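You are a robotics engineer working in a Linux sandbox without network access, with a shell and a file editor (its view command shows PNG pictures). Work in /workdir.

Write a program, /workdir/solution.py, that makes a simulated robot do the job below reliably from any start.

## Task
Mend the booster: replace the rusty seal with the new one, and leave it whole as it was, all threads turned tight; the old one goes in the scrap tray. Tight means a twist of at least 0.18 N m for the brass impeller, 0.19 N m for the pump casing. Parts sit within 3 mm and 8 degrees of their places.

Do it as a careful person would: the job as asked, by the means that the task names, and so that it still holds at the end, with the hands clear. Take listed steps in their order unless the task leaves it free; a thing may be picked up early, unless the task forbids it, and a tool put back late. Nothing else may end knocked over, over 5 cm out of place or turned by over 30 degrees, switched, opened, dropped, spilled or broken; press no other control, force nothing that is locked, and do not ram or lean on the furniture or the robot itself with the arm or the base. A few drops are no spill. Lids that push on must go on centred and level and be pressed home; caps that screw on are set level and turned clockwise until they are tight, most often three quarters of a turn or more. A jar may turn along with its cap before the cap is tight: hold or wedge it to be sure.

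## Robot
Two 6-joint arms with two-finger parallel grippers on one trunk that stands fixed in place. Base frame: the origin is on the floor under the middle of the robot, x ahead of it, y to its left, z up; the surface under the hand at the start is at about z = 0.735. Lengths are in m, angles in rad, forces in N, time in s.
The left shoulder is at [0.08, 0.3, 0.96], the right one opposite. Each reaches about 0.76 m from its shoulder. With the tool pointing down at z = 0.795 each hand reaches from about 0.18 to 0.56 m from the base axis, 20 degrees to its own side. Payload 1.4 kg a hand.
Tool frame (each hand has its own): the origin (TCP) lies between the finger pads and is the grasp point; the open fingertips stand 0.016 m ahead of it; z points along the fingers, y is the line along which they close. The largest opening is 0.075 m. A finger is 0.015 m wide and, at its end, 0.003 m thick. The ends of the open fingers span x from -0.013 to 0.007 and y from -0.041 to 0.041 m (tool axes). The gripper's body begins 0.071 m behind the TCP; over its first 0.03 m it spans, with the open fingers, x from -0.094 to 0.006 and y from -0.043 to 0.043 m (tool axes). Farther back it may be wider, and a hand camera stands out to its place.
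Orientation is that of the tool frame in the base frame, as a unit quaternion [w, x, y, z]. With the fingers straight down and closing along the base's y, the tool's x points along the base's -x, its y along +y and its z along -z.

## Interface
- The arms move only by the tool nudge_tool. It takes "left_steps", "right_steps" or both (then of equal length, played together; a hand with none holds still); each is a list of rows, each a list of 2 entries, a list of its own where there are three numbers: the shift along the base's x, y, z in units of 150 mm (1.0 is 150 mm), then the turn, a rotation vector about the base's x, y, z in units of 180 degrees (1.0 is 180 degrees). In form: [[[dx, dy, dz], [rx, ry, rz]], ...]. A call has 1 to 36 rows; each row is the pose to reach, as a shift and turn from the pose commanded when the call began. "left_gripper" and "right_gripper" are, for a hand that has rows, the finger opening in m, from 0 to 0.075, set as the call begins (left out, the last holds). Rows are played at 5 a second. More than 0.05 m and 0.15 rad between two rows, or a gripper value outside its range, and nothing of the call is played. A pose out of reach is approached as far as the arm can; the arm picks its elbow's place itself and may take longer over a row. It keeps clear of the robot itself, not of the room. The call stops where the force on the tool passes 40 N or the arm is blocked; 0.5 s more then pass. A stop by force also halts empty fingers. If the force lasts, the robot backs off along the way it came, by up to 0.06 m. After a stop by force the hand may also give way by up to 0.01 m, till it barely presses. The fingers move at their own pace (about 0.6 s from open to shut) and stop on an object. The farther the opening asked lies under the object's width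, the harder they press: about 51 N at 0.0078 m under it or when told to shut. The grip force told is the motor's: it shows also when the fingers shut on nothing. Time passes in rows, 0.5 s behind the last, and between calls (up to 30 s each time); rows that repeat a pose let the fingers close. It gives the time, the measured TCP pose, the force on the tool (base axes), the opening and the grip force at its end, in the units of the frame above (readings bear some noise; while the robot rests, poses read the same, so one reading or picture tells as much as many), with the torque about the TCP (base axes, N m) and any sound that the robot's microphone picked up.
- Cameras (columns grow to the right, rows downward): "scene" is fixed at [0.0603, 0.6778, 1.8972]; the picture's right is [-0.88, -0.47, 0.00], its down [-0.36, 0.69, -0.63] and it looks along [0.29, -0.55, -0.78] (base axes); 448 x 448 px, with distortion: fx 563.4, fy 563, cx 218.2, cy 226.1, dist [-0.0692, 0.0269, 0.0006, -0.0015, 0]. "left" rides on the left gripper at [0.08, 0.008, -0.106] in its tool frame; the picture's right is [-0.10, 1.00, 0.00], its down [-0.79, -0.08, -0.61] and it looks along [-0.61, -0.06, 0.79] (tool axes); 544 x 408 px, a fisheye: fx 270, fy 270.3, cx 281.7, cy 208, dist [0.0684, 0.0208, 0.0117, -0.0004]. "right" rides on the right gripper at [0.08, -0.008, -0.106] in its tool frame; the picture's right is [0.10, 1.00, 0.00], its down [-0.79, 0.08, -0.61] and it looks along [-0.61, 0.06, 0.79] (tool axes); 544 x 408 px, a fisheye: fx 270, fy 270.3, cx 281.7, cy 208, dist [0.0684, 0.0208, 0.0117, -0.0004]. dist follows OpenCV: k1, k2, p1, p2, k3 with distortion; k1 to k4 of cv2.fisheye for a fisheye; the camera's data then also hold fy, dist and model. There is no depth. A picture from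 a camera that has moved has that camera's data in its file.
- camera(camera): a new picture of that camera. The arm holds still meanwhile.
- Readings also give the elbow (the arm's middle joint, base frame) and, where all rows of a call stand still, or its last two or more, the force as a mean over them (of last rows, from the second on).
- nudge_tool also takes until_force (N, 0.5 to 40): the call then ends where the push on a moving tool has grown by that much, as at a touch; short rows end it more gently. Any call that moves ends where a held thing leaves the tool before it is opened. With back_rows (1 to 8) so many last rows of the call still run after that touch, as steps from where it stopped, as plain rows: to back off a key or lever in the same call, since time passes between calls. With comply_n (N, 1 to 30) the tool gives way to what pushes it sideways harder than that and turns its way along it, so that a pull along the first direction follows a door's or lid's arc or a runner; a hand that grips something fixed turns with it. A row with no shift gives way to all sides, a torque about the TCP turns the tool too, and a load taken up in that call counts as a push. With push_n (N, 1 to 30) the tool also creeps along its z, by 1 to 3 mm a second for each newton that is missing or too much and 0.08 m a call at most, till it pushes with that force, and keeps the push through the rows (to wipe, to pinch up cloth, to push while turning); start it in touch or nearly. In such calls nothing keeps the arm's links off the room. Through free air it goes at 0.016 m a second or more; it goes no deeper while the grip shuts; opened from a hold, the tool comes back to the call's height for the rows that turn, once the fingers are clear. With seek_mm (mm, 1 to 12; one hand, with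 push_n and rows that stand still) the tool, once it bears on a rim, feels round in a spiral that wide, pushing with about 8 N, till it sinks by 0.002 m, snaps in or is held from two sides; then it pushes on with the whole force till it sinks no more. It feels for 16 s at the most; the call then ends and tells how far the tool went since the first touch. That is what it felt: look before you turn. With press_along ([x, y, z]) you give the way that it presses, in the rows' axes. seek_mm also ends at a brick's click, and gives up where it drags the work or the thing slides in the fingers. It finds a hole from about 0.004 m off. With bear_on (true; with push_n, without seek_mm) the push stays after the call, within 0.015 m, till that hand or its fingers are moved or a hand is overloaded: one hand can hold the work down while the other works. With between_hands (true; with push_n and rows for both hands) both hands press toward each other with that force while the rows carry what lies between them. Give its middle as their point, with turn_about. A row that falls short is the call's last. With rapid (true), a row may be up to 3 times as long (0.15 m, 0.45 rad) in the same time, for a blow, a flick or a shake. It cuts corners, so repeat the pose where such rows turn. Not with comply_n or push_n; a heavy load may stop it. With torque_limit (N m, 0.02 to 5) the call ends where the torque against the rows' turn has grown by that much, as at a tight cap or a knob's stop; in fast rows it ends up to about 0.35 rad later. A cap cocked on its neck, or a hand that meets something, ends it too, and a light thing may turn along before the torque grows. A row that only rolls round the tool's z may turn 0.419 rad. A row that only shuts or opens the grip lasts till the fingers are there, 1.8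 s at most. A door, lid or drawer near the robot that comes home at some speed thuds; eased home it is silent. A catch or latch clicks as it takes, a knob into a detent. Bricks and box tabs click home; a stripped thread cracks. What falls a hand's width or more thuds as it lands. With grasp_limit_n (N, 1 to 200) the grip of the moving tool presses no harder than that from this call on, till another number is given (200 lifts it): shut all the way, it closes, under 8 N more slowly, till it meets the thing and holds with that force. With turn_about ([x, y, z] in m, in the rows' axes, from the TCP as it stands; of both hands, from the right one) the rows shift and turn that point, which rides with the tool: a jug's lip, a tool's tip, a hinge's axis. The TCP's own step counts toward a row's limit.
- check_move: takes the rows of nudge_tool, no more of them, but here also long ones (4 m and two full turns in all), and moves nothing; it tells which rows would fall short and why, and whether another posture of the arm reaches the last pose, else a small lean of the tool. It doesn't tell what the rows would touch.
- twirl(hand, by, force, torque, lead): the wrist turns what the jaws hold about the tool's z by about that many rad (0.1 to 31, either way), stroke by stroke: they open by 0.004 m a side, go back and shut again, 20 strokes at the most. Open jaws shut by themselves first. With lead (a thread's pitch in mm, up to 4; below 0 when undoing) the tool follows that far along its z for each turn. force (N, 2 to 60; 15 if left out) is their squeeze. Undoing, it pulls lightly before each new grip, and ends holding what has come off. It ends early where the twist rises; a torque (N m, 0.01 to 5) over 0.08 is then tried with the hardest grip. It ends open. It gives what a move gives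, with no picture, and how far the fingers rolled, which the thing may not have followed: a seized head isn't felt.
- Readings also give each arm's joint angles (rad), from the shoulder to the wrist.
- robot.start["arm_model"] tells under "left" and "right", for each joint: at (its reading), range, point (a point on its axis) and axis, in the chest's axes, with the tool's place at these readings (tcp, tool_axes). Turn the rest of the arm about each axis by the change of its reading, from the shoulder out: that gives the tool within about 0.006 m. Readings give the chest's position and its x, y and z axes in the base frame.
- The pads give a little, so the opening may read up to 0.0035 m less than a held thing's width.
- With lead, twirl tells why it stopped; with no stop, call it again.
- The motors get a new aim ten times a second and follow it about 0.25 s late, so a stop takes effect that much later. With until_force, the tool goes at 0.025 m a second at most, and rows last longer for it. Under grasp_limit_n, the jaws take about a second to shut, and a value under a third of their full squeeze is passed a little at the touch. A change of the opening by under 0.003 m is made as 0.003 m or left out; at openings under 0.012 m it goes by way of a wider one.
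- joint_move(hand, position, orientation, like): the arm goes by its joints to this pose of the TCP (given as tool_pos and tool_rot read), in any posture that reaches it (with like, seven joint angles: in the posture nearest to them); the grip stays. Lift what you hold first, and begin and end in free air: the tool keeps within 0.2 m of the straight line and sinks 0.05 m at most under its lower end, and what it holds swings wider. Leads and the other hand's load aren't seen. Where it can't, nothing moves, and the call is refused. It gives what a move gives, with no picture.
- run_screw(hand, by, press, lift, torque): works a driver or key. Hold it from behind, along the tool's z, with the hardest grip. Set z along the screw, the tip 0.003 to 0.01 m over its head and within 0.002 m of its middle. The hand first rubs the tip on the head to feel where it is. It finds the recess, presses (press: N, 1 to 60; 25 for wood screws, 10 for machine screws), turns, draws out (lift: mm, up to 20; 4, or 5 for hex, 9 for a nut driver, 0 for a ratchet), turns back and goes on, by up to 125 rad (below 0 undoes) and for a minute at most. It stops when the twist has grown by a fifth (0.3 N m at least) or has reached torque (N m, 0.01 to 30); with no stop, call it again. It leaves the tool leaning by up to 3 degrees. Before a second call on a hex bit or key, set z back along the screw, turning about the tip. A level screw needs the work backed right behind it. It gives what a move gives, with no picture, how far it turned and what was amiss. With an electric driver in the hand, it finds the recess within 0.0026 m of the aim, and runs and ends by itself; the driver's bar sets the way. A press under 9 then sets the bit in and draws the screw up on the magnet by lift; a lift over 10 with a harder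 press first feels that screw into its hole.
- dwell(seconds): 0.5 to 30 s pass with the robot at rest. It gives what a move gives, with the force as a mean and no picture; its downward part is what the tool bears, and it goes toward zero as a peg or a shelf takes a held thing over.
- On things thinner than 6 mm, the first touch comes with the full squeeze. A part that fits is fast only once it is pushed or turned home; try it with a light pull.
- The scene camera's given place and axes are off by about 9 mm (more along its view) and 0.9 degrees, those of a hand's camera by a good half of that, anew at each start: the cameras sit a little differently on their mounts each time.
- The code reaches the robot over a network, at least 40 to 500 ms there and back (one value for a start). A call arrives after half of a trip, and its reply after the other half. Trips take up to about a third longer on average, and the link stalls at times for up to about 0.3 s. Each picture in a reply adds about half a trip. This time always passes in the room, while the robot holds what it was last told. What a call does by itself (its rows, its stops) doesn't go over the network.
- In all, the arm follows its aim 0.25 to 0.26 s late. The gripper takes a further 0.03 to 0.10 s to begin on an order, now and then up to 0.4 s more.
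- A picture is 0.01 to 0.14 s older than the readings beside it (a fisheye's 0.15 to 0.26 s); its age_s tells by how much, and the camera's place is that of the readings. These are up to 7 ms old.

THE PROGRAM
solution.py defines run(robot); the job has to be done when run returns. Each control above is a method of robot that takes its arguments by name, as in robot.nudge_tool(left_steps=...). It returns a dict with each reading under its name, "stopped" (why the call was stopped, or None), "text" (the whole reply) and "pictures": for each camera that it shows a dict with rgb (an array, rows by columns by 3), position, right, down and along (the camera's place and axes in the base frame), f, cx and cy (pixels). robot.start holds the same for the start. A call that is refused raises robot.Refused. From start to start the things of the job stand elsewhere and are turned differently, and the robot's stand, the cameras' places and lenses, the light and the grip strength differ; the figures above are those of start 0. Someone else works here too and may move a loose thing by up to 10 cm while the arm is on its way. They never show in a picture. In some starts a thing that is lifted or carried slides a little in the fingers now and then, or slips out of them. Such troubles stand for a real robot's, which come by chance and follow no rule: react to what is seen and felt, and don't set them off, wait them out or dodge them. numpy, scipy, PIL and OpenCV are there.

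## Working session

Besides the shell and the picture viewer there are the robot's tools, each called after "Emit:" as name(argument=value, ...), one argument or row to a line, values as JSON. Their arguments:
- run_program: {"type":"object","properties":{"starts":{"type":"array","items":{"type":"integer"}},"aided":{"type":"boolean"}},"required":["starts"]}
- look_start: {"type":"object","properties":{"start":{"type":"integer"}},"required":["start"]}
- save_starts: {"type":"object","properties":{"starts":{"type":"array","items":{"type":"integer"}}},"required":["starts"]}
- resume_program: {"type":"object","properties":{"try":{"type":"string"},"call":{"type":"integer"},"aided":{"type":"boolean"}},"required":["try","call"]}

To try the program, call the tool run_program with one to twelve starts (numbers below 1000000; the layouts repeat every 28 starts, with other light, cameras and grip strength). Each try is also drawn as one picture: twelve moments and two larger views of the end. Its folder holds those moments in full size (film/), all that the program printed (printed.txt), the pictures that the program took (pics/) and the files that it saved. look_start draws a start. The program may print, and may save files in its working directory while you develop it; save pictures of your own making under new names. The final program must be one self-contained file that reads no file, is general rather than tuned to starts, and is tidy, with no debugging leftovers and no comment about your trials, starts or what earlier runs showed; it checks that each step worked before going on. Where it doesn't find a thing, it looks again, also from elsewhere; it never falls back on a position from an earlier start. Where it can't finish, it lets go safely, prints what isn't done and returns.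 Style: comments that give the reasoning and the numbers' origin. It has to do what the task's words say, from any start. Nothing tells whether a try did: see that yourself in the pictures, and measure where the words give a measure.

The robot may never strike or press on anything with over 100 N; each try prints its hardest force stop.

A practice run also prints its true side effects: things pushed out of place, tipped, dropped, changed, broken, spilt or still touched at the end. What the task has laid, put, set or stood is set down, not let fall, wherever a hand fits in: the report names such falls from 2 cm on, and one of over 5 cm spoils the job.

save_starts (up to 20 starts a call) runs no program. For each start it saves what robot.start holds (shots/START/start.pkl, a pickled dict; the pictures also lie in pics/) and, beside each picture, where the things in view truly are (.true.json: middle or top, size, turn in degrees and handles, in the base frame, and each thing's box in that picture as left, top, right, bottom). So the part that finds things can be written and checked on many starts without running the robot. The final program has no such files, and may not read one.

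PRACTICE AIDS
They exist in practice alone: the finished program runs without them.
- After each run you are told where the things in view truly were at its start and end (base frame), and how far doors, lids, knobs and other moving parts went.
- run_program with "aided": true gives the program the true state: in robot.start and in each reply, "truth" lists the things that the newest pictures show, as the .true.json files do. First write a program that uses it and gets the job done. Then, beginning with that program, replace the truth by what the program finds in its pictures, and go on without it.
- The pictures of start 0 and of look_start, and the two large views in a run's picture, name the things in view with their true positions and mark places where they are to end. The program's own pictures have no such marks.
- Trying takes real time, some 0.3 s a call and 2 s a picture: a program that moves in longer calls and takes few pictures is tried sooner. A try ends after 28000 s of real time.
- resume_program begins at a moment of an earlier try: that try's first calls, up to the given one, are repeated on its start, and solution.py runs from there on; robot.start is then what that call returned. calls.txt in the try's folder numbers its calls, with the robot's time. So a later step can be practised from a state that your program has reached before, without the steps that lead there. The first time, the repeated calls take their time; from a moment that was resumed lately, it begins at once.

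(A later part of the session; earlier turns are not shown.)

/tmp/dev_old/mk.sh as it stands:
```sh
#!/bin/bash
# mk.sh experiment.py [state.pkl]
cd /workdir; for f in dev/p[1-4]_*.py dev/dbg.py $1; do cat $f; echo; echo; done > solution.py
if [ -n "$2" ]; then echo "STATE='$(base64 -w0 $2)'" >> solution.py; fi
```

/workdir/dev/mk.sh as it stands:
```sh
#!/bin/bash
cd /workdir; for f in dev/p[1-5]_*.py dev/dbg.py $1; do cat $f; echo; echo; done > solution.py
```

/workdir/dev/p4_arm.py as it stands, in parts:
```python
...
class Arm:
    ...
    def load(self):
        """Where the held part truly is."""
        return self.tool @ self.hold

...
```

```bash
cd /workdir; cat dev/p1_core.py; cat dev/replay.py dev/util.py dev/env.py /tmp/ed.py
```

```text
from functools import cache, partial
from itertools import product

import numpy as np
import cv2
from scipy.spatial.transform import Rotation

# ---------------------------------------------------------------- geometry

UP = np.array([0.0, 0.0, 1.0])


def rot(vector):
    return cv2.Rodrigues(np.asarray(vector, float))[0]


def rotvec(matrix):
    return Rotation.from_matrix(matrix).as_rotvec()


def pose(position=(0, 0, 0), rotation=np.eye(3)):
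    frame = np.eye(4)
    frame[:3, :3], frame[:3, 3] = rotation, position
    return frame


def inv(frame):
    return pose(-frame[:3, :3].T @ frame[:3, 3], frame[:3, :3].T)


def apply(frame, points):
    return np.asarray(points, float) @ frame[:3, :3].T + frame[:3, 3]


def about(pivot, turn, shift=(0, 0, 0)):
    """The rigid motion that turns about a pivot and then shifts."""
    matrix = rot(turn)
    return pose(np.asarray(pivot) - matrix @ pivot + shift, matrix)


def flat_pose(x, y, yaw=0.0, z=0.0):
    return pose([x, y, z], rot(UP * yaw))


def yaw_of(frame):
    """The heading of a frame whose y axis is level: that axis points a quarter turn to the left of it."""
    return np.arctan2(-frame[0, 1], frame[1, 1])


def lean(frame):
    """The angle between a frame's z axis and the upright."""
    return np.arccos(np.clip(frame[2, 2], -1, 1))


def spun(frame, toward):
    """A frame turned about its own z axis till its y axis is nearest to a direction."""
    x, z = unit(np.cross(toward, frame[:3, 2])), frame[:3, 2]
    return pose(frame[:3, 3], np.column_stack([x, np.cross(z, x), z]))


def unit(vectors):
    vectors = np.asarray(vectors, float)
    return vectors / np.maximum(np.linalg.norm(vectors, axis=-1, keepdims=True), 1e-12)


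def wrap(angle, period=2 * np.pi):
    return (angle + period / 2) % period - period / 2


def heading(angle):
    return np.stack([np.cos(angle), np.sin(angle), np.zeros_like(angle)], -1)


# ---------------------------------------------------------------- pictures

BRIGHT, WARM, COLOUR = range(3)
BOARD, PLATE, SCREWS, FLANGE, OUTLINE, HOLE, DETAIL = range(7)
GAMMA = 2.2


def contrast(change, channel, sign):
    """How far a change of colour goes the expected way: in brightness, in warmth, or any way at all."""
    red, green, blue = np.moveaxis(change, -1, 0)
    return np.where(channel == COLOUR, np.sqrt((change**2).mean(-1)),
                    sign * np.where(channel == BRIGHT, (red + green + blue) / 3, red - 0.5 * (green + blue)))


class Picture:
    """A picture with its lens, and the channels in which edges are sought."""

    def __init__(self, data):
        self.data = data
        # A lens blurs light, not grey levels: edges lie true only where the gamma is undone.
        self.light = cv2.GaussianBlur((np.asarray(data["rgb"], np.float32) / 255)**GAMMA, (0, 0), 0.6)
        self.rgb = 255 * self.light**(1 / GAMMA)
        self.height, self.width = self.rgb.shape[:2]
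        self.focal = np.array([data["f"], data.get("fy", data["f"])])
        self.centre = np.array([data["cx"], data["cy"]])
        self.given = pose(data["position"], Rotation.from_matrix(
            np.column_stack([data["right"], data["down"], data["along"]])).as_matrix())
        self.hidden = np.zeros((self.height, self.width), np.uint8)
        # Brightness, warmth and redness as logarithms, so that exposure and colour cast only add a constant.
        red, green, blue = np.moveaxis(np.log(self.rgb + 10), -1, 0)
        self.tones = np.stack([(red + green + blue) / 3, red - blue, red - green], -1)

    def project(self, points):
        """Pixels of points given in the camera's frame."""
        k = self.data["dist"]
        x, y, z = np.moveaxis(points, -1, 0)
        off = np.maximum(np.hypot(x, y), 1e-9)
        angle = np.arctan2(off, z)
        if self.data["model"] == "fisheye":
            a = np.minimum(angle, 1.6)
            radius = a * (1 + k[0] * a**2 + k[1] * a**4 + k[2] * a**6 + k[3] * a**8)
        else:
            a = np.tan(np.minimum(angle, 0.9))
            radius = a * (1 + k[0] * a**2 + k[1] * a**4)
        return np.stack([x, y], -1) * (radius / off)[..., None] * self.focal + self.centre

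    def rays(self, pixels):
        """Unit rays in the camera's frame through pixels of a fisheye."""
        plane = (np.asarray(pixels, float) - self.centre) / self.focal
        radius = np.maximum(np.linalg.norm(plane, axis=-1), 1e-9)
        a, k = np.linspace(0, 1.5, 600), self.data["dist"]
        angle = np.interp(radius, a * (1 + k[0] * a**2 + k[1] * a**4 + k[2] * a**6 + k[3] * a**8), a)
        return np.concatenate([plane * (np.sin(angle) / radius)[..., None], np.cos(angle)[..., None]], -1)

    def sample(self, pixels, image=None):
        image = self.rgb if image is None else image
        flat = np.asarray(pixels, np.float32).reshape(-1, 2)
        rows = -(-len(flat) // 1000) or 1
        grid = np.zeros((rows * 1000, 2), np.float32)
        grid[:len(flat)] = flat
        values = cv2.remap(image, grid.reshape(rows, 1000, 2), None, cv2.INTER_LINEAR,
                           borderMode=cv2.BORDER_REPLICATE)
        return values.reshape(rows * 1000, -1)[:len(flat)].reshape(np.shape(pixels)[:-1] + image.shape[2:])

    def shows(self, pixels, margin=3):
        inside = ((pixels >= margin) & (pixels < np.array([self.width, self.height]) - 1 - margin)).all(-1)
        return inside & (self.sample(pixels, self.hidden) == 0)

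    def hide(self, points, margin):
        """Mask the convex outline of points given in the camera's frame."""
        hull = cv2.convexHull(np.round(self.project(points)).astype(np.int32).reshape(-1, 2))
        cv2.fillConvexPoly(self.hidden, hull, 255)
        cv2.polylines(self.hidden, [hull], True, 255, 2 * margin + 1)

    def wood_tone(self):
        """The board's tone, in a picture from above: it makes up the warmest quarter."""
        tones = self.tones[self.hidden == 0]
        return np.median(tones[tones[:, 1] > np.percentile(tones[:, 1], 75)], 0)

    def edge_offsets(self, pixels, normals, channel, sign, reach):
        """How far along each normal the best edge lies, and how strong it is."""
        steps = np.arange(-reach - 2, reach + 2.01, 0.5)
        across = normals[:, ::-1] * [1, -1]
        line = pixels[:, None] + steps[:, None] * normals[:, None]
        light = sum(self.sample(line + k * across[:, None], self.light) for k in (-1, 0, 1)) / 3
        each = np.arange(len(pixels))

        def slopes(colour):
            slope = ((colour[:, 4:] - colour[:, :-4]) + 2 * (colour[:, 3:-1] - colour[:, 1:-3])) / 4
            return contrast(slope, channel[:, None], sign[:, None])

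        strength, linear = slopes(255 * light**(1 / GAMMA)), slopes(light)
        steps = steps[2:-2]
        peak = (strength[:, 1:-1] >= strength[:, :-2]) & (strength[:, 1:-1] > strength[:, 2:])
        merit = np.where(peak, strength[:, 1:-1], 0) * np.exp(-0.5 * (steps[1:-1] / (0.9 * reach))**2)
        best = merit.argmax(1) + 1
        found = np.where(merit.max(1) > 0, strength[each, best], 0)
        near = np.clip(best[:, None] + np.arange(-2, 3), 1, len(steps) - 2)
        best = near[each, linear[each[:, None], near].argmax(1)]
        a, b, c = (linear[each, best + k] for k in (-1, 0, 1))
        fine = np.clip(0.5 * (a - c) / np.minimum(a - 2 * b + c, -1e-9), -0.5, 0.5)
        return steps[best] + 0.5 * fine, found


class Edges:
    """Points on a body's edges: place, tangent, a direction that leads across the edge, and what is
    expected that way (a channel, and +1 if it rises, -1 if it falls)."""

    def __init__(self):
        self.parts = []

    def add(self, points, tangents, across, channel, sign=1, group=0, weight=1.0):
        shape = np.shape(points)
        self.parts.append([np.asarray(points, float), np.broadcast_to(tangents, shape), np.broadcast_to(across, shape)]
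                          + [np.broadcast_to(value, shape[:1]) for value in (channel, sign, group, weight)])

    def line(self, start, end, count, *what, **more):
        share = (np.arange(count)[:, None] + 0.5) / count
        start, end = np.asarray(start, float), np.asarray(end, float)
        self.add(start + share * (end - start), unit(end - start), *what, **more)

    def arrays(self):
        return [np.concatenate(column) for column in zip(*self.parts)]


def edge_pixels(picture, place, edges):
    """The visible edge points with their pixels and the edges' normals in the picture.

    `place(points, group)` takes points to the camera's frame.
    """
    points, tangents, across, channel, sign, group, weight = edges.arrays()
    pixels, ahead, beside = (picture.project(place(points + 2e-4 * way, group)) for way in (0, tangents, across))
    normals = unit(ahead - pixels)[:, ::-1] * [1, -1]
    normals *= np.sign(((beside - pixels) * normals).sum(1))[:, None]
    seen = picture.shows(pixels)
    return [column[seen] for column in (points, pixels, normals, channel, sign, group, weight)]


class Fit:
    """Pulls a body's edges onto the edges of a picture.

    `frame` is the first guess of the body's pose in the camera's frame, and `model(eye)` gives its edges as seen
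    from a place in its own frame. `spread` tells how far the guess may be off: three shifts and three turns about
    `pivot`, in the body's axes; three more entries let the BOARD's edges slide and turn under the rest.
    `reaches` says how many pixels are searched in each round.
    """

    def __init__(self, picture, frame, model, spread, reaches, pivot=(0, 0, 0), start=()):
        self.guess, self.pivot, spread = frame, np.asarray(pivot, float), np.asarray(spread, float)
        count = len(spread)
        x = np.r_[start, np.zeros(count - len(start))]
        self.good, self.group, self.doubt = np.zeros(0), np.zeros(0), spread
        for reach in reaches:
            edges = model(inv(self.body(x))[:3, 3])
            points, pixels, normals, channel, sign, group, weight = edge_pixels(picture, partial(self.place, x), edges)
            if len(points) < 8:
                break
            offsets, strength = picture.edge_offsets(pixels, normals, channel, sign, reach)
            # The pictures' grain gives slopes of up to 2 grey levels a pixel.
            trust = np.clip((strength - 1.5) / 4, 0, 1)
            nudged = np.stack([self.place(y, points, group) for y in x + 1e-5 * np.eye(count)])
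            slopes = (((picture.project(nudged) - pixels) * normals).sum(-1) / 1e-5).T * spread
            step = np.zeros(count)
            for scale in np.geomspace(reach, max(0.25 * reach, 0.45), 5):
                left = offsets - slopes @ step
                weights = weight * trust / (1 + (left / scale)**2)**2 / max(0.25 * reach, 0.6)**2
                information = slopes.T @ (slopes * weights[:, None]) + np.eye(count)
                step = np.linalg.solve(information, slopes.T @ (weights * offsets) - x / spread)
            x = x + step * spread
            self.good, self.group = trust * np.exp(-0.5 * ((offsets - slopes @ step) / 0.8)**2), group
            self.doubt = np.sqrt(np.diag(np.linalg.inv(information))) * spread
            self.debug = points, pixels, normals, offsets, offsets - slopes @ step, self.good, group  # DEV
        self.x, self.frame = x, self.body(x)
        self.merit = self.good.sum() - 0.5 * ((x / spread)**2).sum()

    def body(self, x):
        return self.guess @ about(self.pivot, x[3:6], x[:3])

    def place(self, x, points, group):
        if len(x) > 6:
            points = np.where((group == BOARD)[:, None], apply(flat_pose(*x[6:]), points), points)
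        return apply(self.body(x), points)

    def count(self, *groups):
        """How many points of these groups of edges, or of all, are in view."""
        return np.isin(self.group, groups or self.group).sum()

    def share(self, *groups):
        """The share of them that lies on an edge of the picture."""
        return self.good[np.isin(self.group, groups or self.group)].sum() / max(self.count(*groups), 1)

# exec after env.py: replay(folder, upto) runs the job on recorded replies and returns the Job at call `upto`
class Done(BaseException): pass
class Replay:
    def __init__(s,folder,upto=None):
        s.reps=pickle.load(open(folder+'/replies.pkl','rb')); s.k=0; s.upto=upto
        files=sorted(glob.glob(folder+'/pics/*.png'),key=lambda f:int(os.path.basename(f).split('_')[0])); files=[f for f in files if not os.path.basename(f).startswith('000_')]
        s.files={}
        for k,r in enumerate(s.reps[1:],1):
            if r['pictures']: s.files[k]=files.pop(0)
        s.start=s.reps[0]
        for c,p in s.start['pictures'].items():
            if os.path.exists(f'{folder}/pics/000_{c}.png'): p['rgb']=cv2.imread(f'{folder}/pics/000_{c}.png')[...,::-1].copy()
    def get(s,k):
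        r=dict(s.reps[k])
        if r['pictures']: r['pictures']={c:dict(p,rgb=cv2.imread(s.files[k])[...,::-1].copy()) for c,p in r['pictures'].items()}
        return r
    def next(s,pic):
        if s.k==s.upto or s.k+1>=len(s.reps): raise Done
        s.k+=1; r=s.get(s.k)
        if bool(r['pictures'])!=pic: print('replay diverges at',s.k); raise Done
        return r
    def nudge_tool(s,**k): return s.next(False)
    def camera(s,**k): return s.next(True)
def replay(folder,upto=None):
    r=Replay(folder,upto); j=Job(r)
    try: j.mend()
    except Done: pass
    except (Trouble,Slipped) as e: print('ended',repr(e),r.k)
    r.upto=None
    return j,r
def logpics(folder):
    """(call, arm, Picture-data, truth) of every picture of a run"""
    r=Replay(folder); return r
def old_job(folder,upto):
    """replay with the run's own code; returns (namespace, job, replay)"""
    ns={}; src=open(folder+'/solution.py').read().split('import pickle, traceback')[0]; exec(compile(src,folder,'exec'),ns)
    r=Replay(folder,upto); j=ns['Job'](r)
    try: j.mend()
    except Done: pass
    except Exception as e: print('ended',repr(e),r.k)
    return ns,j,r
def harvest(folder):
    """every look of a run: picture data, camera pose in the world, hand state, truth"""
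    ns={}; src=open(folder+'/solution.py').read().split('import pickle, traceback')[0]; exec(compile(src,folder,'exec'),ns)
    r=Replay(folder); out=[]; J=ns['Job']; look=J.look; T={}
    def spy(j,arm,*a,**k):
        rec=dict(k=r.k+1,arm=arm.name,side=arm.side,mount=arm.mount.copy(),wood=arm.wood.copy(),width=arm.width,before=arm.tool,hold0=arm.hold.copy(),part=arm.part and arm.part.name,stack=j.stack(),folder=folder,strained=bool(a and a[0] or k.get('strained')))
        try: p=look(j,arm,*a,**k); rec['ok']=True; return p
        finally:
            for q in r.reps[max(0,r.k-3):r.k+1]:
                for t in q.get('truth') or []:
                    if 'centre' in t: T[t['name']]=t
            if r.k in r.files:
                rec.update(tool=arm.tool,hold=arm.hold.copy(),pump=j.pump.copy(),truth=dict(T),file=r.files[r.k],data=r.reps[r.k]['pictures'][arm.name]); out.append(rec)
    J.look=spy
    for t in r.reps[0].get('truth') or []:
        if 'centre' in t: T[t['name']]=t
    try: J(r).mend()
    except Done: pass
    except Exception as e: pass
    return out
def pic_of(rec):
    p=Picture(dict(rec['data'],rgb=cv2.imread(rec['file'])[...,::-1].copy())); p.tones-=rec['wood']; hide_gripper(p,rec['mount'],rec['width']); p.frame=inv(rec['tool']@rec['mount']); return p
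TN={'casing':'pump casing','diffuser':'white diffuser','impeller':'brass impeller','rusty seal':'rusty seal','new seal':'new seal'}
def true_centre(rec,name):
    T=rec['truth']; return np.array(T[TN[name]]['centre'])-np.r_[T['seal repair kit board']['centre'][:2],0]
def looks(pattern='0*'):
    out=[]
    for f in sorted(glob.glob(f'/workdir/runs/{pattern}')):
        if not os.path.exists(f+'/replies.pkl'): continue
        if not os.path.exists(f+'/looks.pkl'): pickle.dump(harvest(f),open(f+'/looks.pkl','wb'))
        out+=pickle.load(open(f+'/looks.pkl','rb'))
    return out
def snaps(folder):
    out=pickle.load(open(f'/workdir/runs/{folder}/snaps.pkl','rb'))
    for r in out: r['folder']=folder
    return out
def snap_pic(r):
    p=Picture(r['data']); p.tones-=r['wood']; hide_gripper(p,r['mount'],r['width']); p.frame=inv(r['tool']@r['mount']); return p
def crop_at(p,point,radius,size=260,label=''):
    q=apply(p.frame,point); c=p.project(q); R=radius*270/np.linalg.norm(q)*1.15; S=size/2/R
    M=np.array([[S,0,size/2-S*c[0]],[0,S,size/2-S*c[1]]]); im=cv2.warpAffine(np.ascontiguousarray(p.data['rgb'][...,::-1]),M,(size,size),flags=cv2.INTER_CUBIC)
    im=(255*(im/255.)**0.7).astype(np.uint8); cv2.putText(im,label,(3,13),0,.42,(0,0,255)); return im,M
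import json,pickle,glob,sys,cv2,numpy as np
np.set_printoptions(suppress=True,linewidth=200,precision=4)
def start(i): return pickle.load(open(f'/workdir/shots/{i}/start.pkl','rb'))
def loadpic(f):
    c=json.load(open(f[:-4]+'.json')); c['rgb']=cv2.imread(f)[...,::-1].copy(); return c
def truth0(i):
    T={}
    for c in ['scene','left','right']:
        for t in json.load(open(f'/workdir/shots/{i}/pics/000_{c}.true.json'))['things']:
            if 'centre' in t: T[t['name']]=t
    return T
def draw(pic,fits,S=2,crop=None,gamma=0.7):
    im=(255*(pic.data['rgb'][...,::-1]/255.)**gamma).astype(np.uint8)
    im=cv2.resize(im,None,fx=S,fy=S,interpolation=cv2.INTER_CUBIC)
    for f in fits:
        if not hasattr(f,'debug'): continue
        _,px,n,off,left,good,g=f.debug
        for p,nn,o,l,gd in zip(px,n,off,left,good):
            q=((p+nn*(o-l)+.5)*S-.5)*16
            cv2.circle(im,(int(q[0]),int(q[1])),16,(0,255,0) if gd>.5 else (0,0,255),-1,cv2.LINE_AA,4)
    if crop: im=im[crop[1]*S:crop[3]*S,crop[0]*S:crop[2]*S]
    return im
def sheet(ims,cols,f='/tmp/a.png'):
    h=max(i.shape[0] for i in ims); w=max(i.shape[1] for i in ims); rows=-(-len(ims)//cols)
    o=np.zeros((rows*h,cols*w,3),np.uint8)
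    for k,i in enumerate(ims): o[(k//cols)*h:(k//cols)*h+i.shape[0],(k%cols)*w:(k%cols)*w+i.shape[1]]=i
    cv2.imwrite(f,o)
import sys,time,re,os; sys.path.insert(0,'/workdir/dev')
from util import *
for _f in sorted(glob.glob('/workdir/dev/p[1-5]_*.py'))+['/workdir/dev/ba.py']: exec(compile(open(_f).read(),_f,'exec'))
def rectify(p,frame,origin,ex,ey,xr,yr,S=8,gamma=0.55,grid=True):
    """view of a plane; xr, yr in mm; y upward"""
    xs=np.arange(xr[0],xr[1],1/S); ys=np.arange(yr[1],yr[0],-1/S); X,Y=np.meshgrid(xs,ys)
    P=np.asarray(origin)+X[...,None]*1e-3*ex+Y[...,None]*1e-3*ey
    m=p.project(apply(frame,P)).astype(np.float32)
    im=cv2.remap(np.ascontiguousarray(p.data['rgb'][...,::-1]),m,None,cv2.INTER_CUBIC)
    im=(255*(im/255.)**gamma).astype(np.uint8)
    if grid:
        for x in range(-(-xr[0]//5)*5,xr[1],5):
            for y in range(-(-yr[0]//5)*5,yr[1],5): cv2.circle(im,(int((x-xr[0])*S),int((yr[1]-y)*S)),1,(0,255,0) if x%10==0 and y%10==0 else (255,255,0),-1)
        for x in range(-(-xr[0]//10)*10,xr[1],10): cv2.putText(im,str(x),(int((x-xr[0])*S)-8,12),0,.4,(0,0,255))
        for y in range(-(-yr[0]//10)*10,yr[1],10): cv2.putText(im,str(y),(0,int((yr[1]-y)*S)+4),0,.4,(0,0,255))
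    return im
def side_view(p,frame,xr,yr,c=(0,0,0),**k):
    eye=inv(frame)[:3,3]; d=unit((np.asarray(c)-eye)*[1,1,0]); return rectify(p,frame,np.asarray(c,float),np.cross(d,UP),UP,xr,yr,**k)
def top_view(p,frame,z,r,c=(0,0),**k): return rectify(p,frame,np.array([c[0],c[1],z]),np.array([1.,0,0]),np.array([0,1.,0]),(-r,r),(-r,r),**k)
def zoom(p,f,height,radius,label='',size=400):
    c=p.project(apply(f.frame,[0,0,height/2])).astype(int); r=int((radius*1.4+.004)*270/np.linalg.norm(apply(f.frame,[0,0,height/2])))
    S=max(2,int(round(size/2/r))); x0,y0=max(c[0]-r,0),max(c[1]-r,0)
    im=cv2.resize(draw(p,[f],S,(x0,y0,x0+2*r,y0+2*r)),(size,size)); cv2.putText(im,label,(5,15),0,.5,(0,255,255)); return im
def sub(f,a,b):
    f='/workdir/dev/'+f; s=open(f).read(); assert s.count(a)==1,(f,a,s.count(a)); open(f,'w').write(s.replace(a,b))
```

```bash
cd /workdir; dev/mk.sh; python -c "import ast;ast.parse(open('solution.py').read())"; wc -l solution.py
```

```text
1933 solution.py
```

Emit:
run_program(
  starts=[19,20,21,22,23,24,25,26],
  aided=true,
)

```text
start 19: the program ran to its end; ended at 1188 s after 592 calls; force stops 0; side effects: none; picture: runs/029_start19/film.png
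truly, at the start (base frame, m): new seal middle [0.44, 0.15, 0.757], turned -112.0 degrees; pump casing middle [0.432, -0.05, 0.876], turned -90.0 degrees; scrap tray top [0.502, -0.305, 0.751], turned -90.0 degrees; scrap tray middle [0.502, -0.305, 0.759], turned -90.0 degrees; booster pump body middle [0.439, -0.05, 0.808], turned -90.0 degrees; seal repair kit board middle [0.432, -0.05, 0.757], turned -90.0 degrees
truly, at the end (base frame, m): new seal middle [0.432, -0.05, 0.849], turned -134.0 degrees; white diffuser middle [0.433, -0.05, 0.863], turned -89.0 degrees; brass impeller middle [0.432, -0.05, 0.866], turned -77.0 degrees; pump casing middle [0.432, -0.05, 0.876], turned -56.0 degrees; rusty seal middle [0.504, -0.305, 0.761], turned -124.0 degrees; scrap tray top [0.502, -0.305, 0.751], turned -90.0 degrees; scrap tray middle [0.502, -0.305, 0.759], turned -90.0 degrees; booster pump body middle [0.439, -0.05, 0.808], turned -90.0 degrees; seal repair kit board middle [0.432, -0.05, 0.757], turned -90.0 degrees
 592 1188.2 TRUTH casing [0.0 0.0 876.0] t0 y-56.0 | diffuser [1.0 0.0 863.0] t0 y-89.0 | impeller [0.0 0.0 866.0] t0 y-77.0 | rusty seal [72.0 -255.0 761.0] t0 y-124.0 | new seal [0.0 0.0 849.0] t0 y-134.0
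 416  867.6       TIGHT True 0.51
 586 1178.5       TIGHT True 0.65
calls 592 pics 75 t 1188.2 cpu 17

start 20: the program ran to its end; ended at 1140 s after 602 calls; force stops 0; side effects: none; picture: runs/029_start20/film.png
truly, at the start (base frame, m): new seal middle [0.291, 0.296, 0.757], turned 128.0 degrees; pump casing middle [0.382, 0.05, 0.876], turned -90.0 degrees; scrap tray top [0.452, -0.205, 0.751], turned -90.0 degrees; scrap tray middle [0.452, -0.205, 0.759], turned -90.0 degrees; booster pump body middle [0.389, 0.05, 0.808], turned -90.0 degrees; seal repair kit board middle [0.382, 0.05, 0.757], turned -90.0 degrees; seal repair leaflet middle [0.671, 0.043, 0.868], turned -88.0 degrees
truly, at the end (base frame, m): pump casing middle [0.382, 0.05, 0.876], turned -69.0 degrees; rusty seal middle [0.458, -0.201, 0.761], turned -122.0 degrees; scrap tray top [0.452, -0.205, 0.751], turned -90.0 degrees; scrap tray middle [0.452, -0.205, 0.759], turned -90.0 degrees; booster pump body middle [0.389, 0.05, 0.808], turned -90.0 degrees; seal repair kit board middle [0.382, 0.05, 0.757], turned -90.0 degrees
 602 1140.3 TRUTH casing [0.0 0.0 876.0] t0 y-69.0 | diffuser [1.0 0.0 863.0] t0 y-89.0 | impeller [0.0 0.0 866.0] t0 y-83.0 | rusty seal [76.0 -251.0 761.0] t0 y-122.0 | new seal [0.0 0.0 849.0] t0 y135.0
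 439  853.4       TIGHT True 0.49
 596 1131.6       TIGHT True 0.7
calls 602 pics 77 t 1140.3 cpu 18

start 21: the program ran to its end; ended at 1128 s after 586 calls; force stops 0; side effects: none; picture: runs/029_start21/film.png
truly, at the start (base frame, m): new seal middle [0.232, 0.133, 0.757], turned 78.0 degrees; brass impeller middle [0.382, -0.05, 0.866], turned -90.0 degrees; pump casing middle [0.382, -0.05, 0.876], turned -90.0 degrees; scrap tray top [0.452, -0.305, 0.751], turned -90.0 degrees; scrap tray middle [0.452, -0.305, 0.759], turned -90.0 degrees; booster pump body middle [0.389, -0.05, 0.808], turned -90.0 degrees; seal repair kit board middle [0.382, -0.05, 0.757], turned -90.0 degrees
truly, at the end (base frame, m): new seal middle [0.382, -0.05, 0.849], turned 110.0 degrees; white diffuser middle [0.382, -0.05, 0.863], turned -91.0 degrees; brass impeller middle [0.382, -0.05, 0.866], turned -79.0 degrees; pump casing middle [0.382, -0.05, 0.876], turned -53.0 degrees; rusty seal middle [0.457, -0.305, 0.761], turned -127.0 degrees; scrap tray top [0.452, -0.305, 0.751], turned -90.0 degrees; scrap tray middle [0.452, -0.305, 0.759], turned -90.0 degrees; booster pump body middle [0.389, -0.05, 0.808], turned -90.0 degrees; seal repair kit board middle [0.382, -0.05, 0.757], turned -90.0 degrees
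 586 1128.3 TRUTH casing [0.0 0.0 876.0] t0 y-53.0 | diffuser [0.0 0.0 863.0] t0 y-91.0 | impeller [0.0 0.0 866.0] t0 y-79.0 | rusty seal [75.0 -255.0 761.0] t0 y-127.0 | new seal [0.0 0.0 849.0] t0 y110.0
 412  823.1       TIGHT True 0.54
 580 1119.5       TIGHT True 0.62
calls 586 pics 75 t 1128.3 cpu 16

start 22: the program ran to its end; ended at 1159 s after 588 calls; force stops 0; side effects: none; picture: runs/029_start22/film.png
truly, at the start (base frame, m): new seal middle [0.386, 0.194, 0.757], turned -134.0 degrees; pump casing middle [0.432, 0.0, 0.876], turned -90.0 degrees; scrap tray top [0.502, -0.255, 0.751], turned -90.0 degrees; scrap tray middle [0.502, -0.255, 0.759], turned -90.0 degrees; booster pump body middle [0.439, 0.0, 0.808], turned -90.0 degrees; seal repair kit board middle [0.432, 0.0, 0.757], turned -90.0 degrees
truly, at the end (base frame, m): new seal middle [0.433, 0.0, 0.849], turned 158.0 degrees; white diffuser middle [0.433, 0.0, 0.863], turned -92.0 degrees; brass impeller middle [0.432, 0.0, 0.866], turned -86.0 degrees; pump casing middle [0.432, 0.0, 0.876], turned -50.0 degrees; rusty seal middle [0.504, -0.254, 0.761], turned -125.0 degrees; scrap tray top [0.502, -0.255, 0.751], turned -90.0 degrees; scrap tray middle [0.502, -0.255, 0.759], turned -90.0 degrees; booster pump body middle [0.439, 0.0, 0.808], turned -90.0 degrees; seal repair kit board middle [0.432, 0.0, 0.757], turned -90.0 degrees
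 588 1159.3 TRUTH casing [0.0 0.0 876.0] t0 y-50.0 | diffuser [1.0 0.0 863.0] t0 y-92.0 | impeller [0.0 0.0 866.0] t0 y-86.0 | rusty seal [72.0 -254.0 761.0] t0 y-125.0 | new seal [1.0 0.0 849.0] t0 y158.0
 422  864.3       TIGHT True 0.56
 582 1149.8       TIGHT True 0.72
calls 588 pics 75 t 1159.3 cpu 15

start 23: the program ran to its end; ended at 1194 s after 610 calls; force stops 0; side effects: none; picture: runs/029_start23/film.png
truly, at the start (base frame, m): new seal middle [0.381, 0.281, 0.757], turned -124.0 degrees; brass impeller middle [0.382, 0.1, 0.866], turned -90.0 degrees; pump casing middle [0.382, 0.1, 0.876], turned -90.0 degrees; scrap tray top [0.452, -0.155, 0.751], turned -90.0 degrees; scrap tray middle [0.452, -0.155, 0.759], turned -90.0 degrees; booster pump body middle [0.389, 0.1, 0.808], turned -90.0 degrees; seal repair kit board middle [0.382, 0.1, 0.757], turned -90.0 degrees; seal repair leaflet middle [0.731, 0.032, 0.868], turned -103.0 degrees
truly, at the end (base frame, m): brass impeller middle [0.382, 0.1, 0.866], turned -77.0 degrees; pump casing middle [0.382, 0.1, 0.876], turned -63.0 degrees; rusty seal middle [0.46, -0.152, 0.761], turned -118.0 degrees; scrap tray top [0.452, -0.155, 0.751], turned -90.0 degrees; booster pump body middle [0.389, 0.1, 0.808], turned -90.0 degrees; scrap tray middle [0.452, -0.155, 0.759], turned -90.0 degrees; seal repair kit board middle [0.382, 0.1, 0.757], turned -90.0 degrees
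 610 1193.9 TRUTH casing [0.0 0.0 876.0] t0 y-63.0 | diffuser [1.0 1.0 863.0] t0 y-90.0 | impeller [0.0 0.0 866.0] t0 y-77.0 | rusty seal [78.0 -252.0 761.0] t0 y-118.0 | new seal [0.0 0.0 849.0] t0 y-154.0
 309  587.6 TROUBLE the impeller slips out of the fingers
 317  600.5       FOUND impeller [-61.6 258.5 751.4] lean [0.0] [0.0] err [1.4 1.5 -2.6] ttilt 0 tyaw -8.0 0.92 views 2
 438  884.3       TIGHT True 0.61
 604 1185.2       TIGHT True 0.73
calls 610 pics 81 t 1193.9 cpu 22

start 24: the program ran to its end; ended at 1363 s after 709 calls; force stops 0; side effects: none; picture: runs/029_start24/film.png
truly, at the start (base frame, m): new seal middle [0.403, 0.13, 0.757], turned -110.0 degrees; pump casing middle [0.482, -0.1, 0.876], turned -90.0 degrees; scrap tray top [0.552, -0.355, 0.751], turned -90.0 degrees; scrap tray middle [0.552, -0.355, 0.759], turned -90.0 degrees; booster pump body middle [0.489, -0.1, 0.808], turned -90.0 degrees; seal repair kit board middle [0.482, -0.1, 0.757], turned -90.0 degrees
truly, at the end (base frame, m): new seal middle [0.482, -0.1, 0.849], turned -127.0 degrees; white diffuser middle [0.481, -0.1, 0.863], turned -92.0 degrees; pump casing middle [0.482, -0.1, 0.876], turned -66.0 degrees; rusty seal middle [0.563, -0.357, 0.761], turned -120.0 degrees; scrap tray top [0.552, -0.355, 0.751], turned -90.0 degrees; scrap tray middle [0.552, -0.355, 0.759], turned -90.0 degrees; booster pump body middle [0.489, -0.1, 0.808], turned -90.0 degrees; seal repair kit board middle [0.482, -0.1, 0.757], turned -90.0 degrees
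 709 1363.2 TRUTH casing [0.0 0.0 876.0] t0 y-66.0 | diffuser [-1.0 0.0 863.0] t0 y-92.0 | impeller [0.0 0.0 866.0] t0 y-71.0 | rusty seal [81.0 -257.0 761.0] t0 y-120.0 | new seal [0.0 0.0 849.0] t0 y-127.0
 208  472.6 TROUBLE the impeller slips out of the fingers
 216  482.9       FOUND impeller [-14.5 -3.0 865.3] lean [48.4] [-169.5] err [0.5 0.0 -0.7] ttilt 53 tyaw -67.0 1.20 views 2
 232  508.9 TROUBLE the impeller slips out of the fingers
 240  519.7       FOUND impeller [-14.6 -6.5 867.8] lean [48.0] [-157.7] err [-0.6 -0.5 1.8] ttilt 52 tyaw -59.0 1.22 views 2
 473  968.5       TIGHT True 0.5
 585 1115.0 TROUBLE the casing doesn't go home
 703 1353.5       TIGHT True 0.64
calls 709 pics 92 t 1363.2 cpu 31

start 25: the program ran to its end; ended at 1146 s after 585 calls; force stops 0; side effects: none; picture: runs/029_start25/film.png
truly, at the start (base frame, m): new seal middle [0.417, 0.062, 0.757], turned 102.0 degrees; white diffuser middle [0.432, -0.1, 0.863], turned -90.0 degrees; brass impeller middle [0.432, -0.1, 0.866], turned -90.0 degrees; pump casing middle [0.432, -0.1, 0.876], turned -90.0 degrees; scrap tray top [0.502, -0.355, 0.751], turned -90.0 degrees; scrap tray middle [0.502, -0.355, 0.759], turned -90.0 degrees; booster pump body middle [0.439, -0.1, 0.808], turned -90.0 degrees; seal repair kit board middle [0.432, -0.1, 0.757], turned -90.0 degrees; seal repair leaflet middle [0.781, -0.157, 0.868], turned -96.0 degrees
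truly, at the end (base frame, m): new seal middle [0.433, -0.1, 0.849], turned 89.0 degrees; white diffuser middle [0.433, -0.1, 0.863], turned -91.0 degrees; brass impeller middle [0.432, -0.1, 0.866], turned -94.0 degrees; pump casing middle [0.432, -0.1, 0.876], turned -62.0 degrees; rusty seal middle [0.508, -0.358, 0.761], turned -127.0 degrees; scrap tray top [0.502, -0.355, 0.751], turned -90.0 degrees; scrap tray middle [0.502, -0.355, 0.759], turned -90.0 degrees; booster pump body middle [0.439, -0.1, 0.808], turned -90.0 degrees; seal repair kit board middle [0.432, -0.1, 0.757], turned -90.0 degrees
 585 1146.2 TRUTH casing [0.0 0.0 876.0] t0 y-62.0 | diffuser [1.0 0.0 863.0] t0 y-91.0 | impeller [0.0 0.0 866.0] t0 y-94.0 | rusty seal [76.0 -258.0 761.0] t0 y-127.0 | new seal [1.0 0.0 849.0] t0 y89.0
 421  856.0       TIGHT True 0.52
 579 1137.4       TIGHT True 0.69
calls 585 pics 75 t 1146.2 cpu 17

start 26: the program ran to its end; ended at 1441 s after 582 calls; force stops 0; side effects: none; picture: runs/029_start26/film.png
truly, at the start (base frame, m): new seal middle [0.36, 0.174, 0.757], turned 47.0 degrees; pump casing middle [0.382, 0.05, 0.876], turned -90.0 degrees; scrap tray top [0.452, -0.205, 0.751], turned -90.0 degrees; scrap tray middle [0.452, -0.205, 0.759], turned -90.0 degrees; booster pump body middle [0.389, 0.05, 0.808], turned -90.0 degrees; seal repair kit board middle [0.382, 0.05, 0.757], turned -90.0 degrees; seal repair leaflet middle [0.74, 0.049, 0.868], turned -105.0 degrees
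truly, at the end (base frame, m): pump casing middle [0.382, 0.05, 0.876], turned -68.0 degrees; rusty seal middle [0.456, -0.206, 0.761], turned -123.0 degrees; scrap tray top [0.452, -0.205, 0.751], turned -90.0 degrees; scrap tray middle [0.452, -0.205, 0.759], turned -90.0 degrees; booster pump body middle [0.389, 0.05, 0.808], turned -90.0 degrees; seal repair kit board middle [0.382, 0.05, 0.757], turned -90.0 degrees
 582 1441.2 TRUTH casing [0.0 0.0 876.0] t0 y-68.0 | diffuser [0.0 0.0 863.0] t0 y-90.0 | impeller [0.0 0.0 866.0] t0 y-88.0 | rusty seal [74.0 -256.0 761.0] t0 y-123.0 | new seal [0.0 0.0 849.0] t0 y43.0
 421 1079.1       TIGHT True 0.61
 576 1429.2       TIGHT True 0.9
calls 582 pics 75 t 1441.2 cpu 16
```

```bash
cd /workdir; awk '$1>=196 && $1<=275' runs/029_start24/log.txt | cut -c1-260; echo ......; awk '$1>=560 && $1<=640' runs/029_start24/log.txt | cut -c1-260
```

```text
 199  447.6     look r [0.7 0.2 874.3] y-40 sh 0.79/230 sur [0.7 0.2 0.7] [-0.2 0.2 0.3] pump [0.0 0.0] [-0.0]
 202  456.9     settle 3 [-1.4 -2.0 -0.5] [-0.1 0.3 -0.0]
 203  459.1     grip True w 0.0504 pads-place [-0.1 -0.7 8.4]
 204  464.4     swing [131.6] undone [1179.5] lag [-0.5] T -0.02 F [4.9, 2.1, 0.5] w 0.0504 err [-0.0 -2.3 0.5] ttilt 2 tyaw 10.0
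 205  466.0     free True [4.8]
 205  466.0     == lift_out right
 207  471.1       look r [-2.6 -1.4 884.7] y26 sh 0.85/248 sur [-0.7 -0.6 -1.3] [-0.3 -0.1 0.4] pump [0.0 0.0] [-0.0] | LOAD [-0.0 -0.1 877.4] [1.2 0.3] sh 0.72 c 0.66 hold [-1.4 0.0 14.8] err [1.1 -0.1 -0.6] ttilt 1 tyaw -56.0
 207  471.1     spot [80.0 -120.0 760.5] [66.2 27.2]
 207  471.1     == put_down right   
 208  472.6         STOP stopped in row 3 (right hand): the held thing left the tool; the commanded pose is now the measured one
 208  472.6 TROUBLE the impeller slips out of the fingers
 208  472.6 TRUTH casing [-59.0 -159.0 783.0] t0 y-84.0 | diffuser [-77.0 -280.0 771.0] t0 y-129.0 | impeller [-15.0 -3.0 866.0] t53 y-67.0 | rusty seal [0.0 0.0 849.0] t0 y-91.0 | new seal [-79.0 230.0 757.0] t0 y-110.0
 208  472.6 == withdraw impeller
 212  477.0   look r [-1.9 -0.9 930.3] y25 sh 0.81/254 sur [0.1 0.6 0.2] [0.0 0.0 -0.0] pump [0.0 0.0] [-0.0]
 212  477.0   == take_off impeller
 212  477.0     == find_part impeller
 214  478.6         look r [-21.0 -1.9 963.1] y26 sh 0.85/322 sur [0.0 -0.1 0.6] [-0.0 -0.4 -0.1] pump [0.0 0.0] [-0.0]
 216  482.9         look r [-137.0 -97.9 960.1] y19 sh 0.73/397 sur [-0.9 0.9 0.8] [0.0 -0.1 0.2] pump [0.0 0.0] [-0.0]
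 216  482.9       FOUND impeller [-14.5 -3.0 865.3] lean [48.4] [-169.5] err [0.5 0.0 -0.7] ttilt 53 tyaw -67.0 1.20 views 2
 216  482.9     == pick impeller
 216  482.9       plan_pick right [10.5 43.0]
 218  487.3       look r [-12.7 -5.3 926.2] y11 sh 0.73/205 sur [0.5 -1.1 -1.1] [0.2 0.5 -0.2] pump [0.0 0.0] [-0.0]
 218  487.3       loose impeller [-14.4 -2.7 866.0] lean [47.9] [-163.0] err [0.6 0.3 0.0] ttilt 53 tyaw -67.0 0.86/1.26-0.05 0.38/0.78-0.05
 220  489.8       look r [-14.9 -1.3 915.0] y17 sh 0.74/213 sur [-0.8 1.5 -0.2] [-0.1 -0.0 0.2] pump [0.0 0.0] [-0.0]
 220  489.8       loose impeller [-13.4 -2.6 865.9] lean [51.2] [-163.5] err [1.6 0.4 -0.1] ttilt 53 tyaw -67.0 0.92/1.32-0.05 0.41/0.80-0.05
 221  494.1       settle 1 [0.6 0.4 2.0] [0.1 0.2 -0.5]
 229  502.3       lower True to 869.2 lag [3.9] [1.3 1.1 42.5] [-0.0 -0.4 35.6] [-0.2 0.1 28.8] [-0.4 -1.4 20.7] [-0.1 0.0 13.8] [0.9 0.2 6.9] [-0.4 -0.3 1.0] [0.2 2.0 -1.9]
 230  504.6       grip True w 0.0499 pads-place [-4.6 -0.1 1.3]
 231  507.0       free True [10.9]
 231  507.0     spot [-20.0 -340.0 760.5] [-87.6 -7.8]
 231  507.0     == put_down right   
 232  508.9         STOP stopped in row 4 (right hand): the held thing left the tool; the commanded pose is now the measured one
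 232  508.9 TROUBLE the impeller slips out of the fingers
 232  508.9 TRUTH casing [-59.0 -159.0 783.0] t0 y-84.0 | diffuser [-77.0 -280.0 771.0] t0 y-129.0 | impeller [-14.0 -6.0 866.0] t52 y-59.0 | rusty seal [0.0 0.0 849.0] t0 y-91.0 | new seal [-79.0 230.0 757.0] t0 y-110.0
 232  508.9 == withdraw impeller
 236  513.0   look r [-13.8 -3.9 930.0] y16 sh 0.71/199 sur [0.1 -0.3 -0.3] [0.0 0.0 -0.1] pump [0.0 0.0] [-0.0]
 236  513.0   == take_off impeller
 236  513.0     == find_part impeller
 238  515.5         look r [-20.3 0.1 962.3] y26 sh 0.84/321 sur [0.2 0.7 0.5] [-0.1 -0.3 0.0] pump [0.0 0.0] [-0.0]
 240  519.7         look r [-136.8 -101.0 960.7] y19 sh 0.73/394 sur [0.0 -0.9 0.8] [0.0 -0.2 -0.0] pump [0.0 0.0] [-0.0]
 240  519.7       FOUND impeller [-14.6 -6.5 867.8] lean [48.0] [-157.7] err [-0.6 -0.5 1.8] ttilt 52 tyaw -59.0 1.22 views 2
 240  519.7     == pick impeller
 240  519.7       plan_pick right [22.3 43.0]
 242  524.3       look r [-12.2 -9.5 929.8] y22 sh 0.72/201 sur [0.9 -1.5 -1.4] [0.2 0.4 -0.3] pump [0.0 0.0] [-0.0]
 242  524.3       loose impeller [-12.4 -5.2 864.5] lean [44.4] [-151.6] err [1.6 0.8 -1.5] ttilt 52 tyaw -59.0 0.84/1.24-0.05 0.58/0.86-0.05
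 244  526.7       look r [-12.7 -2.8 915.3] y29 sh 0.69/211 sur [-1.4 1.8 0.8] [-0.2 0.2 0.2] pump [0.0 0.0] [-0.0]
 244  526.7       loose impeller [-13.4 -6.4 867.8] lean [58.1] [-158.9] err [0.6 -0.4 1.8] ttilt 52 tyaw -59.0 0.93/1.32-0.05 0.53/0.77-0.05
 246  534.0       settle 2 [-0.4 -0.9 0.1] [0.0 0.3 0.1]
 253  541.2       lower True to 871.3 lag [1.6] [0.8 1.3 43.2] [-0.3 -0.0 35.1] [-0.4 -0.2 28.0] [0.8 -0.3 21.6] [0.6 -0.2 15.3] [-0.4 -0.8 7.7] [-0.4 0.2 0.4]
 254  543.4       grip True w 0.0497 pads-place [-5.2 -1.3 3.3]
 255  545.7       free True [9.6]
 255  545.7     spot [-80.0 -360.0 760.5] [-70.4 -14.9]
 255  545.7     == put_down right   
 258  553.1       look r [-72.5 -363.1 784.0] y-70 sh 0.95/42 sur [5.2 -0.5 -1.0] [0.1 -0.8 0.2] pump [0.0 0.0] [-0.0] | LOAD [-72.9 -362.5 777.9] [-0.9 0.4] sh 0.66 c 0.90 hold [-2.8 -0.3 13.0] err [0.0 -1.5 0.9] ttilt 6 tyaw -146.0
 264  559.8       lower True to 752.4 lag [1.7] [0.6 0.8 17.6] [0.4 0.7 14.8] [-0.4 1.3 9.5] [0.2 0.5 3.5] [1.1 -0.6 1.9] [0.2 -0.5 0.0]
 267  564.1   == take_off rusty seal
 270  571.2     look r [-5.4 -1.3 905.1] y25 sh 0.89/260 sur [-3.0 -1.1 0.4] [0.0 0.7 -0.1] pump [0.0 0.0] [-0.0]
 272  572.4     look r [-3.0 -0.8 902.4] y25 sh 0.90/256 sur [-0.0 -0.4 -0.2] [0.0 0.2 -0.2] pump [0.0 0.0] [-0.0]
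 272  572.4     on_pump rusty seal sh 0.56 c 0.92 [-0.3] err [0.0 0.0 -0.3] ttilt 0 tyaw -91.0
 274  578.8     settle 2 [0.5 0.1 1.4] [0.3 -0.3 0.1]
......
 571 1101.6       lower True to 875.0 lag [-1.3] [-0.0 0.0 4.7] [1.7 0.9 4.7] [0.3 0.2 3.1] [0.4 0.5 2.8] [-0.6 -0.3 2.4] [-0.4 -0.7 2.2] [0.6 -0.3 2.2] [1.1 -0.2 1.3] [0.6 -0.5 0.3]
 584 1115.0       lower False to 842.0 lag [11.8] [-0.9 -0.3 17.7] [-2.0 -0.4 14.0] [-1.0 -0.2 11.8] [-0.1 0.7 8.1] [-0.2 1.2 8.0] [0.1 1.1 7.9] [0.3 1.2 7.7] [0.4 1.4 7.7] [0.7 1.5 7.5]
 585 1115.0       look r [0.9 0.2 918.5] y25 sh 0.93/193 sur [0.8 -0.7 0.9] [0.1 0.2 0.0] pump [0.0 0.0] [-0.0] | LOAD [1.8 1.2 850.3] [-0.5 -0.5] sh 0.85 c 0.93 hold [27.3 0.4 68.6] err [1.5 0.9 4.3] ttilt 0 tyaw -65.0
 585 1115.0 TROUBLE the casing doesn't go home
 585 1115.0 TRUTH casing [0.0 0.0 882.0] t0 y-65.0 | diffuser [0.0 1.0 863.0] t0 y-92.0 | impeller [0.0 0.0 866.0] t0 y-71.0 | rusty seal [81.0 -257.0 761.0] t0 y-120.0 | new seal [0.0 0.0 849.0] t0 y-127.0
 585 1115.0 == withdraw casing
 587 1118.0   free True [5.3]
 589 1119.8   look r [-6.2 -2.9 956.9] y25 sh 0.93/205 sur [0.1 -1.1 -0.7] [-0.1 -0.2 -0.1] pump [0.0 0.0] [-0.0] | LOAD [-8.0 -3.0 884.8] [1.6 0.3] sh 0.80 c 0.90 hold [29.1 0.5 72.1] err [1.1 0.2 0.8] ttilt 2 tyaw -65.0
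 589 1119.8   spot [-60.0 -160.0 815.0] [6.4 25.8]
 589 1119.8   == put_down right   
 592 1125.3     look r [-63.3 -158.5 849.3] y6 sh 0.80/246 sur [-0.8 0.9 1.0] [0.2 -0.4 -0.1] pump [0.0 0.0] [-0.0] | LOAD [-63.6 -158.9 777.1] [0.6 0.5] sh 0.86 c 0.96 hold [29.2 0.5 72.1] err [0.8 -0.6 0.1] ttilt 1 tyaw -84.0
 601 1134.8     lower False to 745.0 lag [6.6] [-0.6 -0.4 26.4] [-1.2 -0.6 22.3] [-0.5 0.7 17.1] [-1.5 0.5 12.3] [0.8 0.1 7.2] [-0.7 0.2 2.6] [2.6 0.2 2.6] [2.6 0.4 2.4] [2.5 1.3 1.9]
 604 1139.3   == put_on casing
 604 1139.3     == pick casing
 604 1139.3       plan_pick right [6.6 27.0]
 606 1140.8       look r [-59.2 -159.3 918.3] y6 sh 0.85/297 sur [-0.4 -1.3 0.6] [0.1 -0.0 -0.1] pump [0.0 0.0] [-0.0]
 606 1140.8       loose casing [-57.1 -160.1 782.2] lean [0.0] [0.0] err [0.9 -1.1 -0.8] ttilt 0 tyaw -84.0 0.79/1.02+0.10
 608 1142.7       look r [-56.0 -157.7 846.3] y6 sh 0.82/240 sur [0.6 0.1 -0.5] [-0.1 -0.0 0.0] pump [0.0 0.0] [-0.0]
 608 1142.7       loose casing [-57.1 -160.0 782.7] lean [0.0] [0.0] err [0.9 -1.0 -0.3] ttilt 0 tyaw -84.0 0.87/1.21+0.10
 610 1149.1       settle 2 [-1.0 0.6 0.2] [0.2 0.2 0.0]
 615 1154.3       lower True to 820.0 lag [1.7] [0.9 -0.5 25.8] [-0.4 0.1 17.8] [0.0 -0.1 11.1] [0.8 0.4 3.8] [-0.1 -0.3 -0.5]
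 616 1156.7       grip True w 0.0395 pads-place [-0.1 -0.1 67.5]
 616 1156.7     == insert right
 619 1162.2       look r [-2.9 -1.3 962.3] y25 sh 0.93/181 sur [0.3 0.1 -0.9] [-0.2 0.3 0.1] pump [0.0 0.0] [-0.0] | LOAD [-3.2 -1.3 890.3] [-0.7 -0.2] sh 0.83 c 0.93 hold [29.6 0.4 71.7] err [1.3 0.6 0.3] ttilt 0 tyaw -65.0
 621 1169.2       settle 2 [0.2 0.3 1.0] [0.0 -0.3 0.0]
 625 1173.2       lower True to 885.0 lag [-6.5] [0.7 0.4 12.0] [-0.6 0.2 6.8] [-0.1 0.6 5.2] [-0.7 -0.2 -1.8]
 626 1173.2       look r [0.8 1.8 955.1] y25 sh 0.94/182 sur [-0.9 1.2 0.0] [0.0 0.0 0.2] pump [0.0 0.0] [-0.0] | LOAD [-1.1 1.3 883.2] [0.5 0.2] sh 0.84 c 0.92 hold [29.6 0.4 71.7] err [1.2 0.4 0.2] ttilt 1 tyaw -65.0
 634 1181.8       lower True to 875.0 lag [-4.6] [-0.7 0.2 7.2] [-0.1 -0.9 7.1] [0.1 0.1 7.4] [0.2 0.3 6.3] [-0.6 -0.0 4.2] [0.3 0.4 3.3] [0.5 -0.0 1.3] [0.3 0.5 0.1]
```

```bash
cd /workdir; cat > /tmp/sl.py <<'E'
import pickle,glob,numpy as np
for f in sorted(glob.glob('runs/*/replies.pkl')):
    R=pickle.load(open(f,'rb'))
    for k,r in enumerate(R):
        if 'left the tool' in (r.get('stopped') or ''):
            h='left' if 'left hand' in r['stopped'] else 'right'
            w=R[k-1][h+'_width']; j=k-1
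            while j>0 and abs(R[j][h+'_width']-w)<0.003: j-=1
            p0=np.array(R[j+1][h+'_tool_pos']); p=np.array(r[h+'_tool_pos'])
            T={t['name']:(t['centre'],t['tilt']) for q in R[k:k+8] for t in q.get('truth') or [] if 'centre' in t}
            n={0.0395:'pump casing',0.0602:'white diffuser',0.0502:'brass impeller',0.0248:'seal'}; nm=n[min(n,key=lambda x:abs(x-w))]
            print(f.split('/')[1],k,nm,'from z',p0[2],'moved',np.round((p-p0)*1000),[ (m,v) for m,v in T.items() if nm in m and 'kit' not in m and 'leaf' not in m])
E
python /tmp/sl.py
```

```text
Traceback (most recent call last):
  File "/tmp/sl.py", line 8, in <module>
    while j>0 and abs(R[j][h+'_width']-w)<0.003: j-=1
                      ~~~~^^^^^^^^^^^^
KeyError: 'right_width'
```

```bash
cd /workdir; sed -i "s/R=pickle.load(open(f,'rb'))/R=[r for r in pickle.load(open(f,'rb'))]; R=[dict(R[i-1],**r) if i and 'left_width' not in r else r for i,r in enumerate(R)]; [R.__setitem__(i,dict(R[i-1],**dict(R[i],stopped=R[i].get('stopped')))) for i in range(1,len(R))]/" /tmp/sl.py; python /tmp/sl.py | cut -c1-250
```

```text
021_start4 220 pump casing from z 0.9076 moved [  5.   4. -45.] [('pump casing', ([0.374, -0.158, 0.783], 0))]
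023_start2 100 white diffuser from z 0.8856 moved [ -9. 143.  53.] [('white diffuser', ([0.365, 0.158, 0.771], 0))]
023_start4 306 brass impeller from z 0.7646 moved [-2. -3. 69.] [('brass impeller', ([0.49, -0.123, 0.754], 0))]
023_start6 195 brass impeller from z 0.8775 moved [  59. -124.   33.] [('brass impeller', ([0.527, -0.111, 0.773], 90))]
024_start17 217 seal from z 0.8598 moved [-0. -2. 37.] [('new seal', ([0.374, 0.175, 0.757], 0)), ('rusty seal', ([0.382, 0.05, 0.849], 0))]
024_start17 474 pump casing from z 0.8135 moved [-2.  1. 85.] [('pump casing', ([0.486, 0.195, 0.783], 0))]
024_start18 361 brass impeller from z 0.7691 moved [ -43. -367.  131.] [('brass impeller', ([0.382, 0.05, 0.87], 0))]
028_start12 253 seal from z 0.7723 moved [-2.  1. 70.] [('new seal', ([0.352, 0.265, 0.757], 0)), ('rusty seal', ([0.558, -0.143, 0.761], 0))]
028_start15 236 pump casing from z 0.9081 moved [ -5.   2. -45.] [('pump casing', ([0.403, 0.37, 0.783], 0))]
029_start23 309 brass impeller from z 0.7673 moved [-5. -0. 91.] [('brass impeller', ([0.319, 0.357, 0.754], 0))]
029_start24 208 brass impeller from z 0.8739 moved [-0. -4. 32.] [('brass impeller', ([0.467, -0.103, 0.866], 53))]
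029_start24 232 brass impeller from z 0.8616 moved [-1. -1. 51.] [('brass impeller', ([0.468, -0.106, 0.866], 52))]
```

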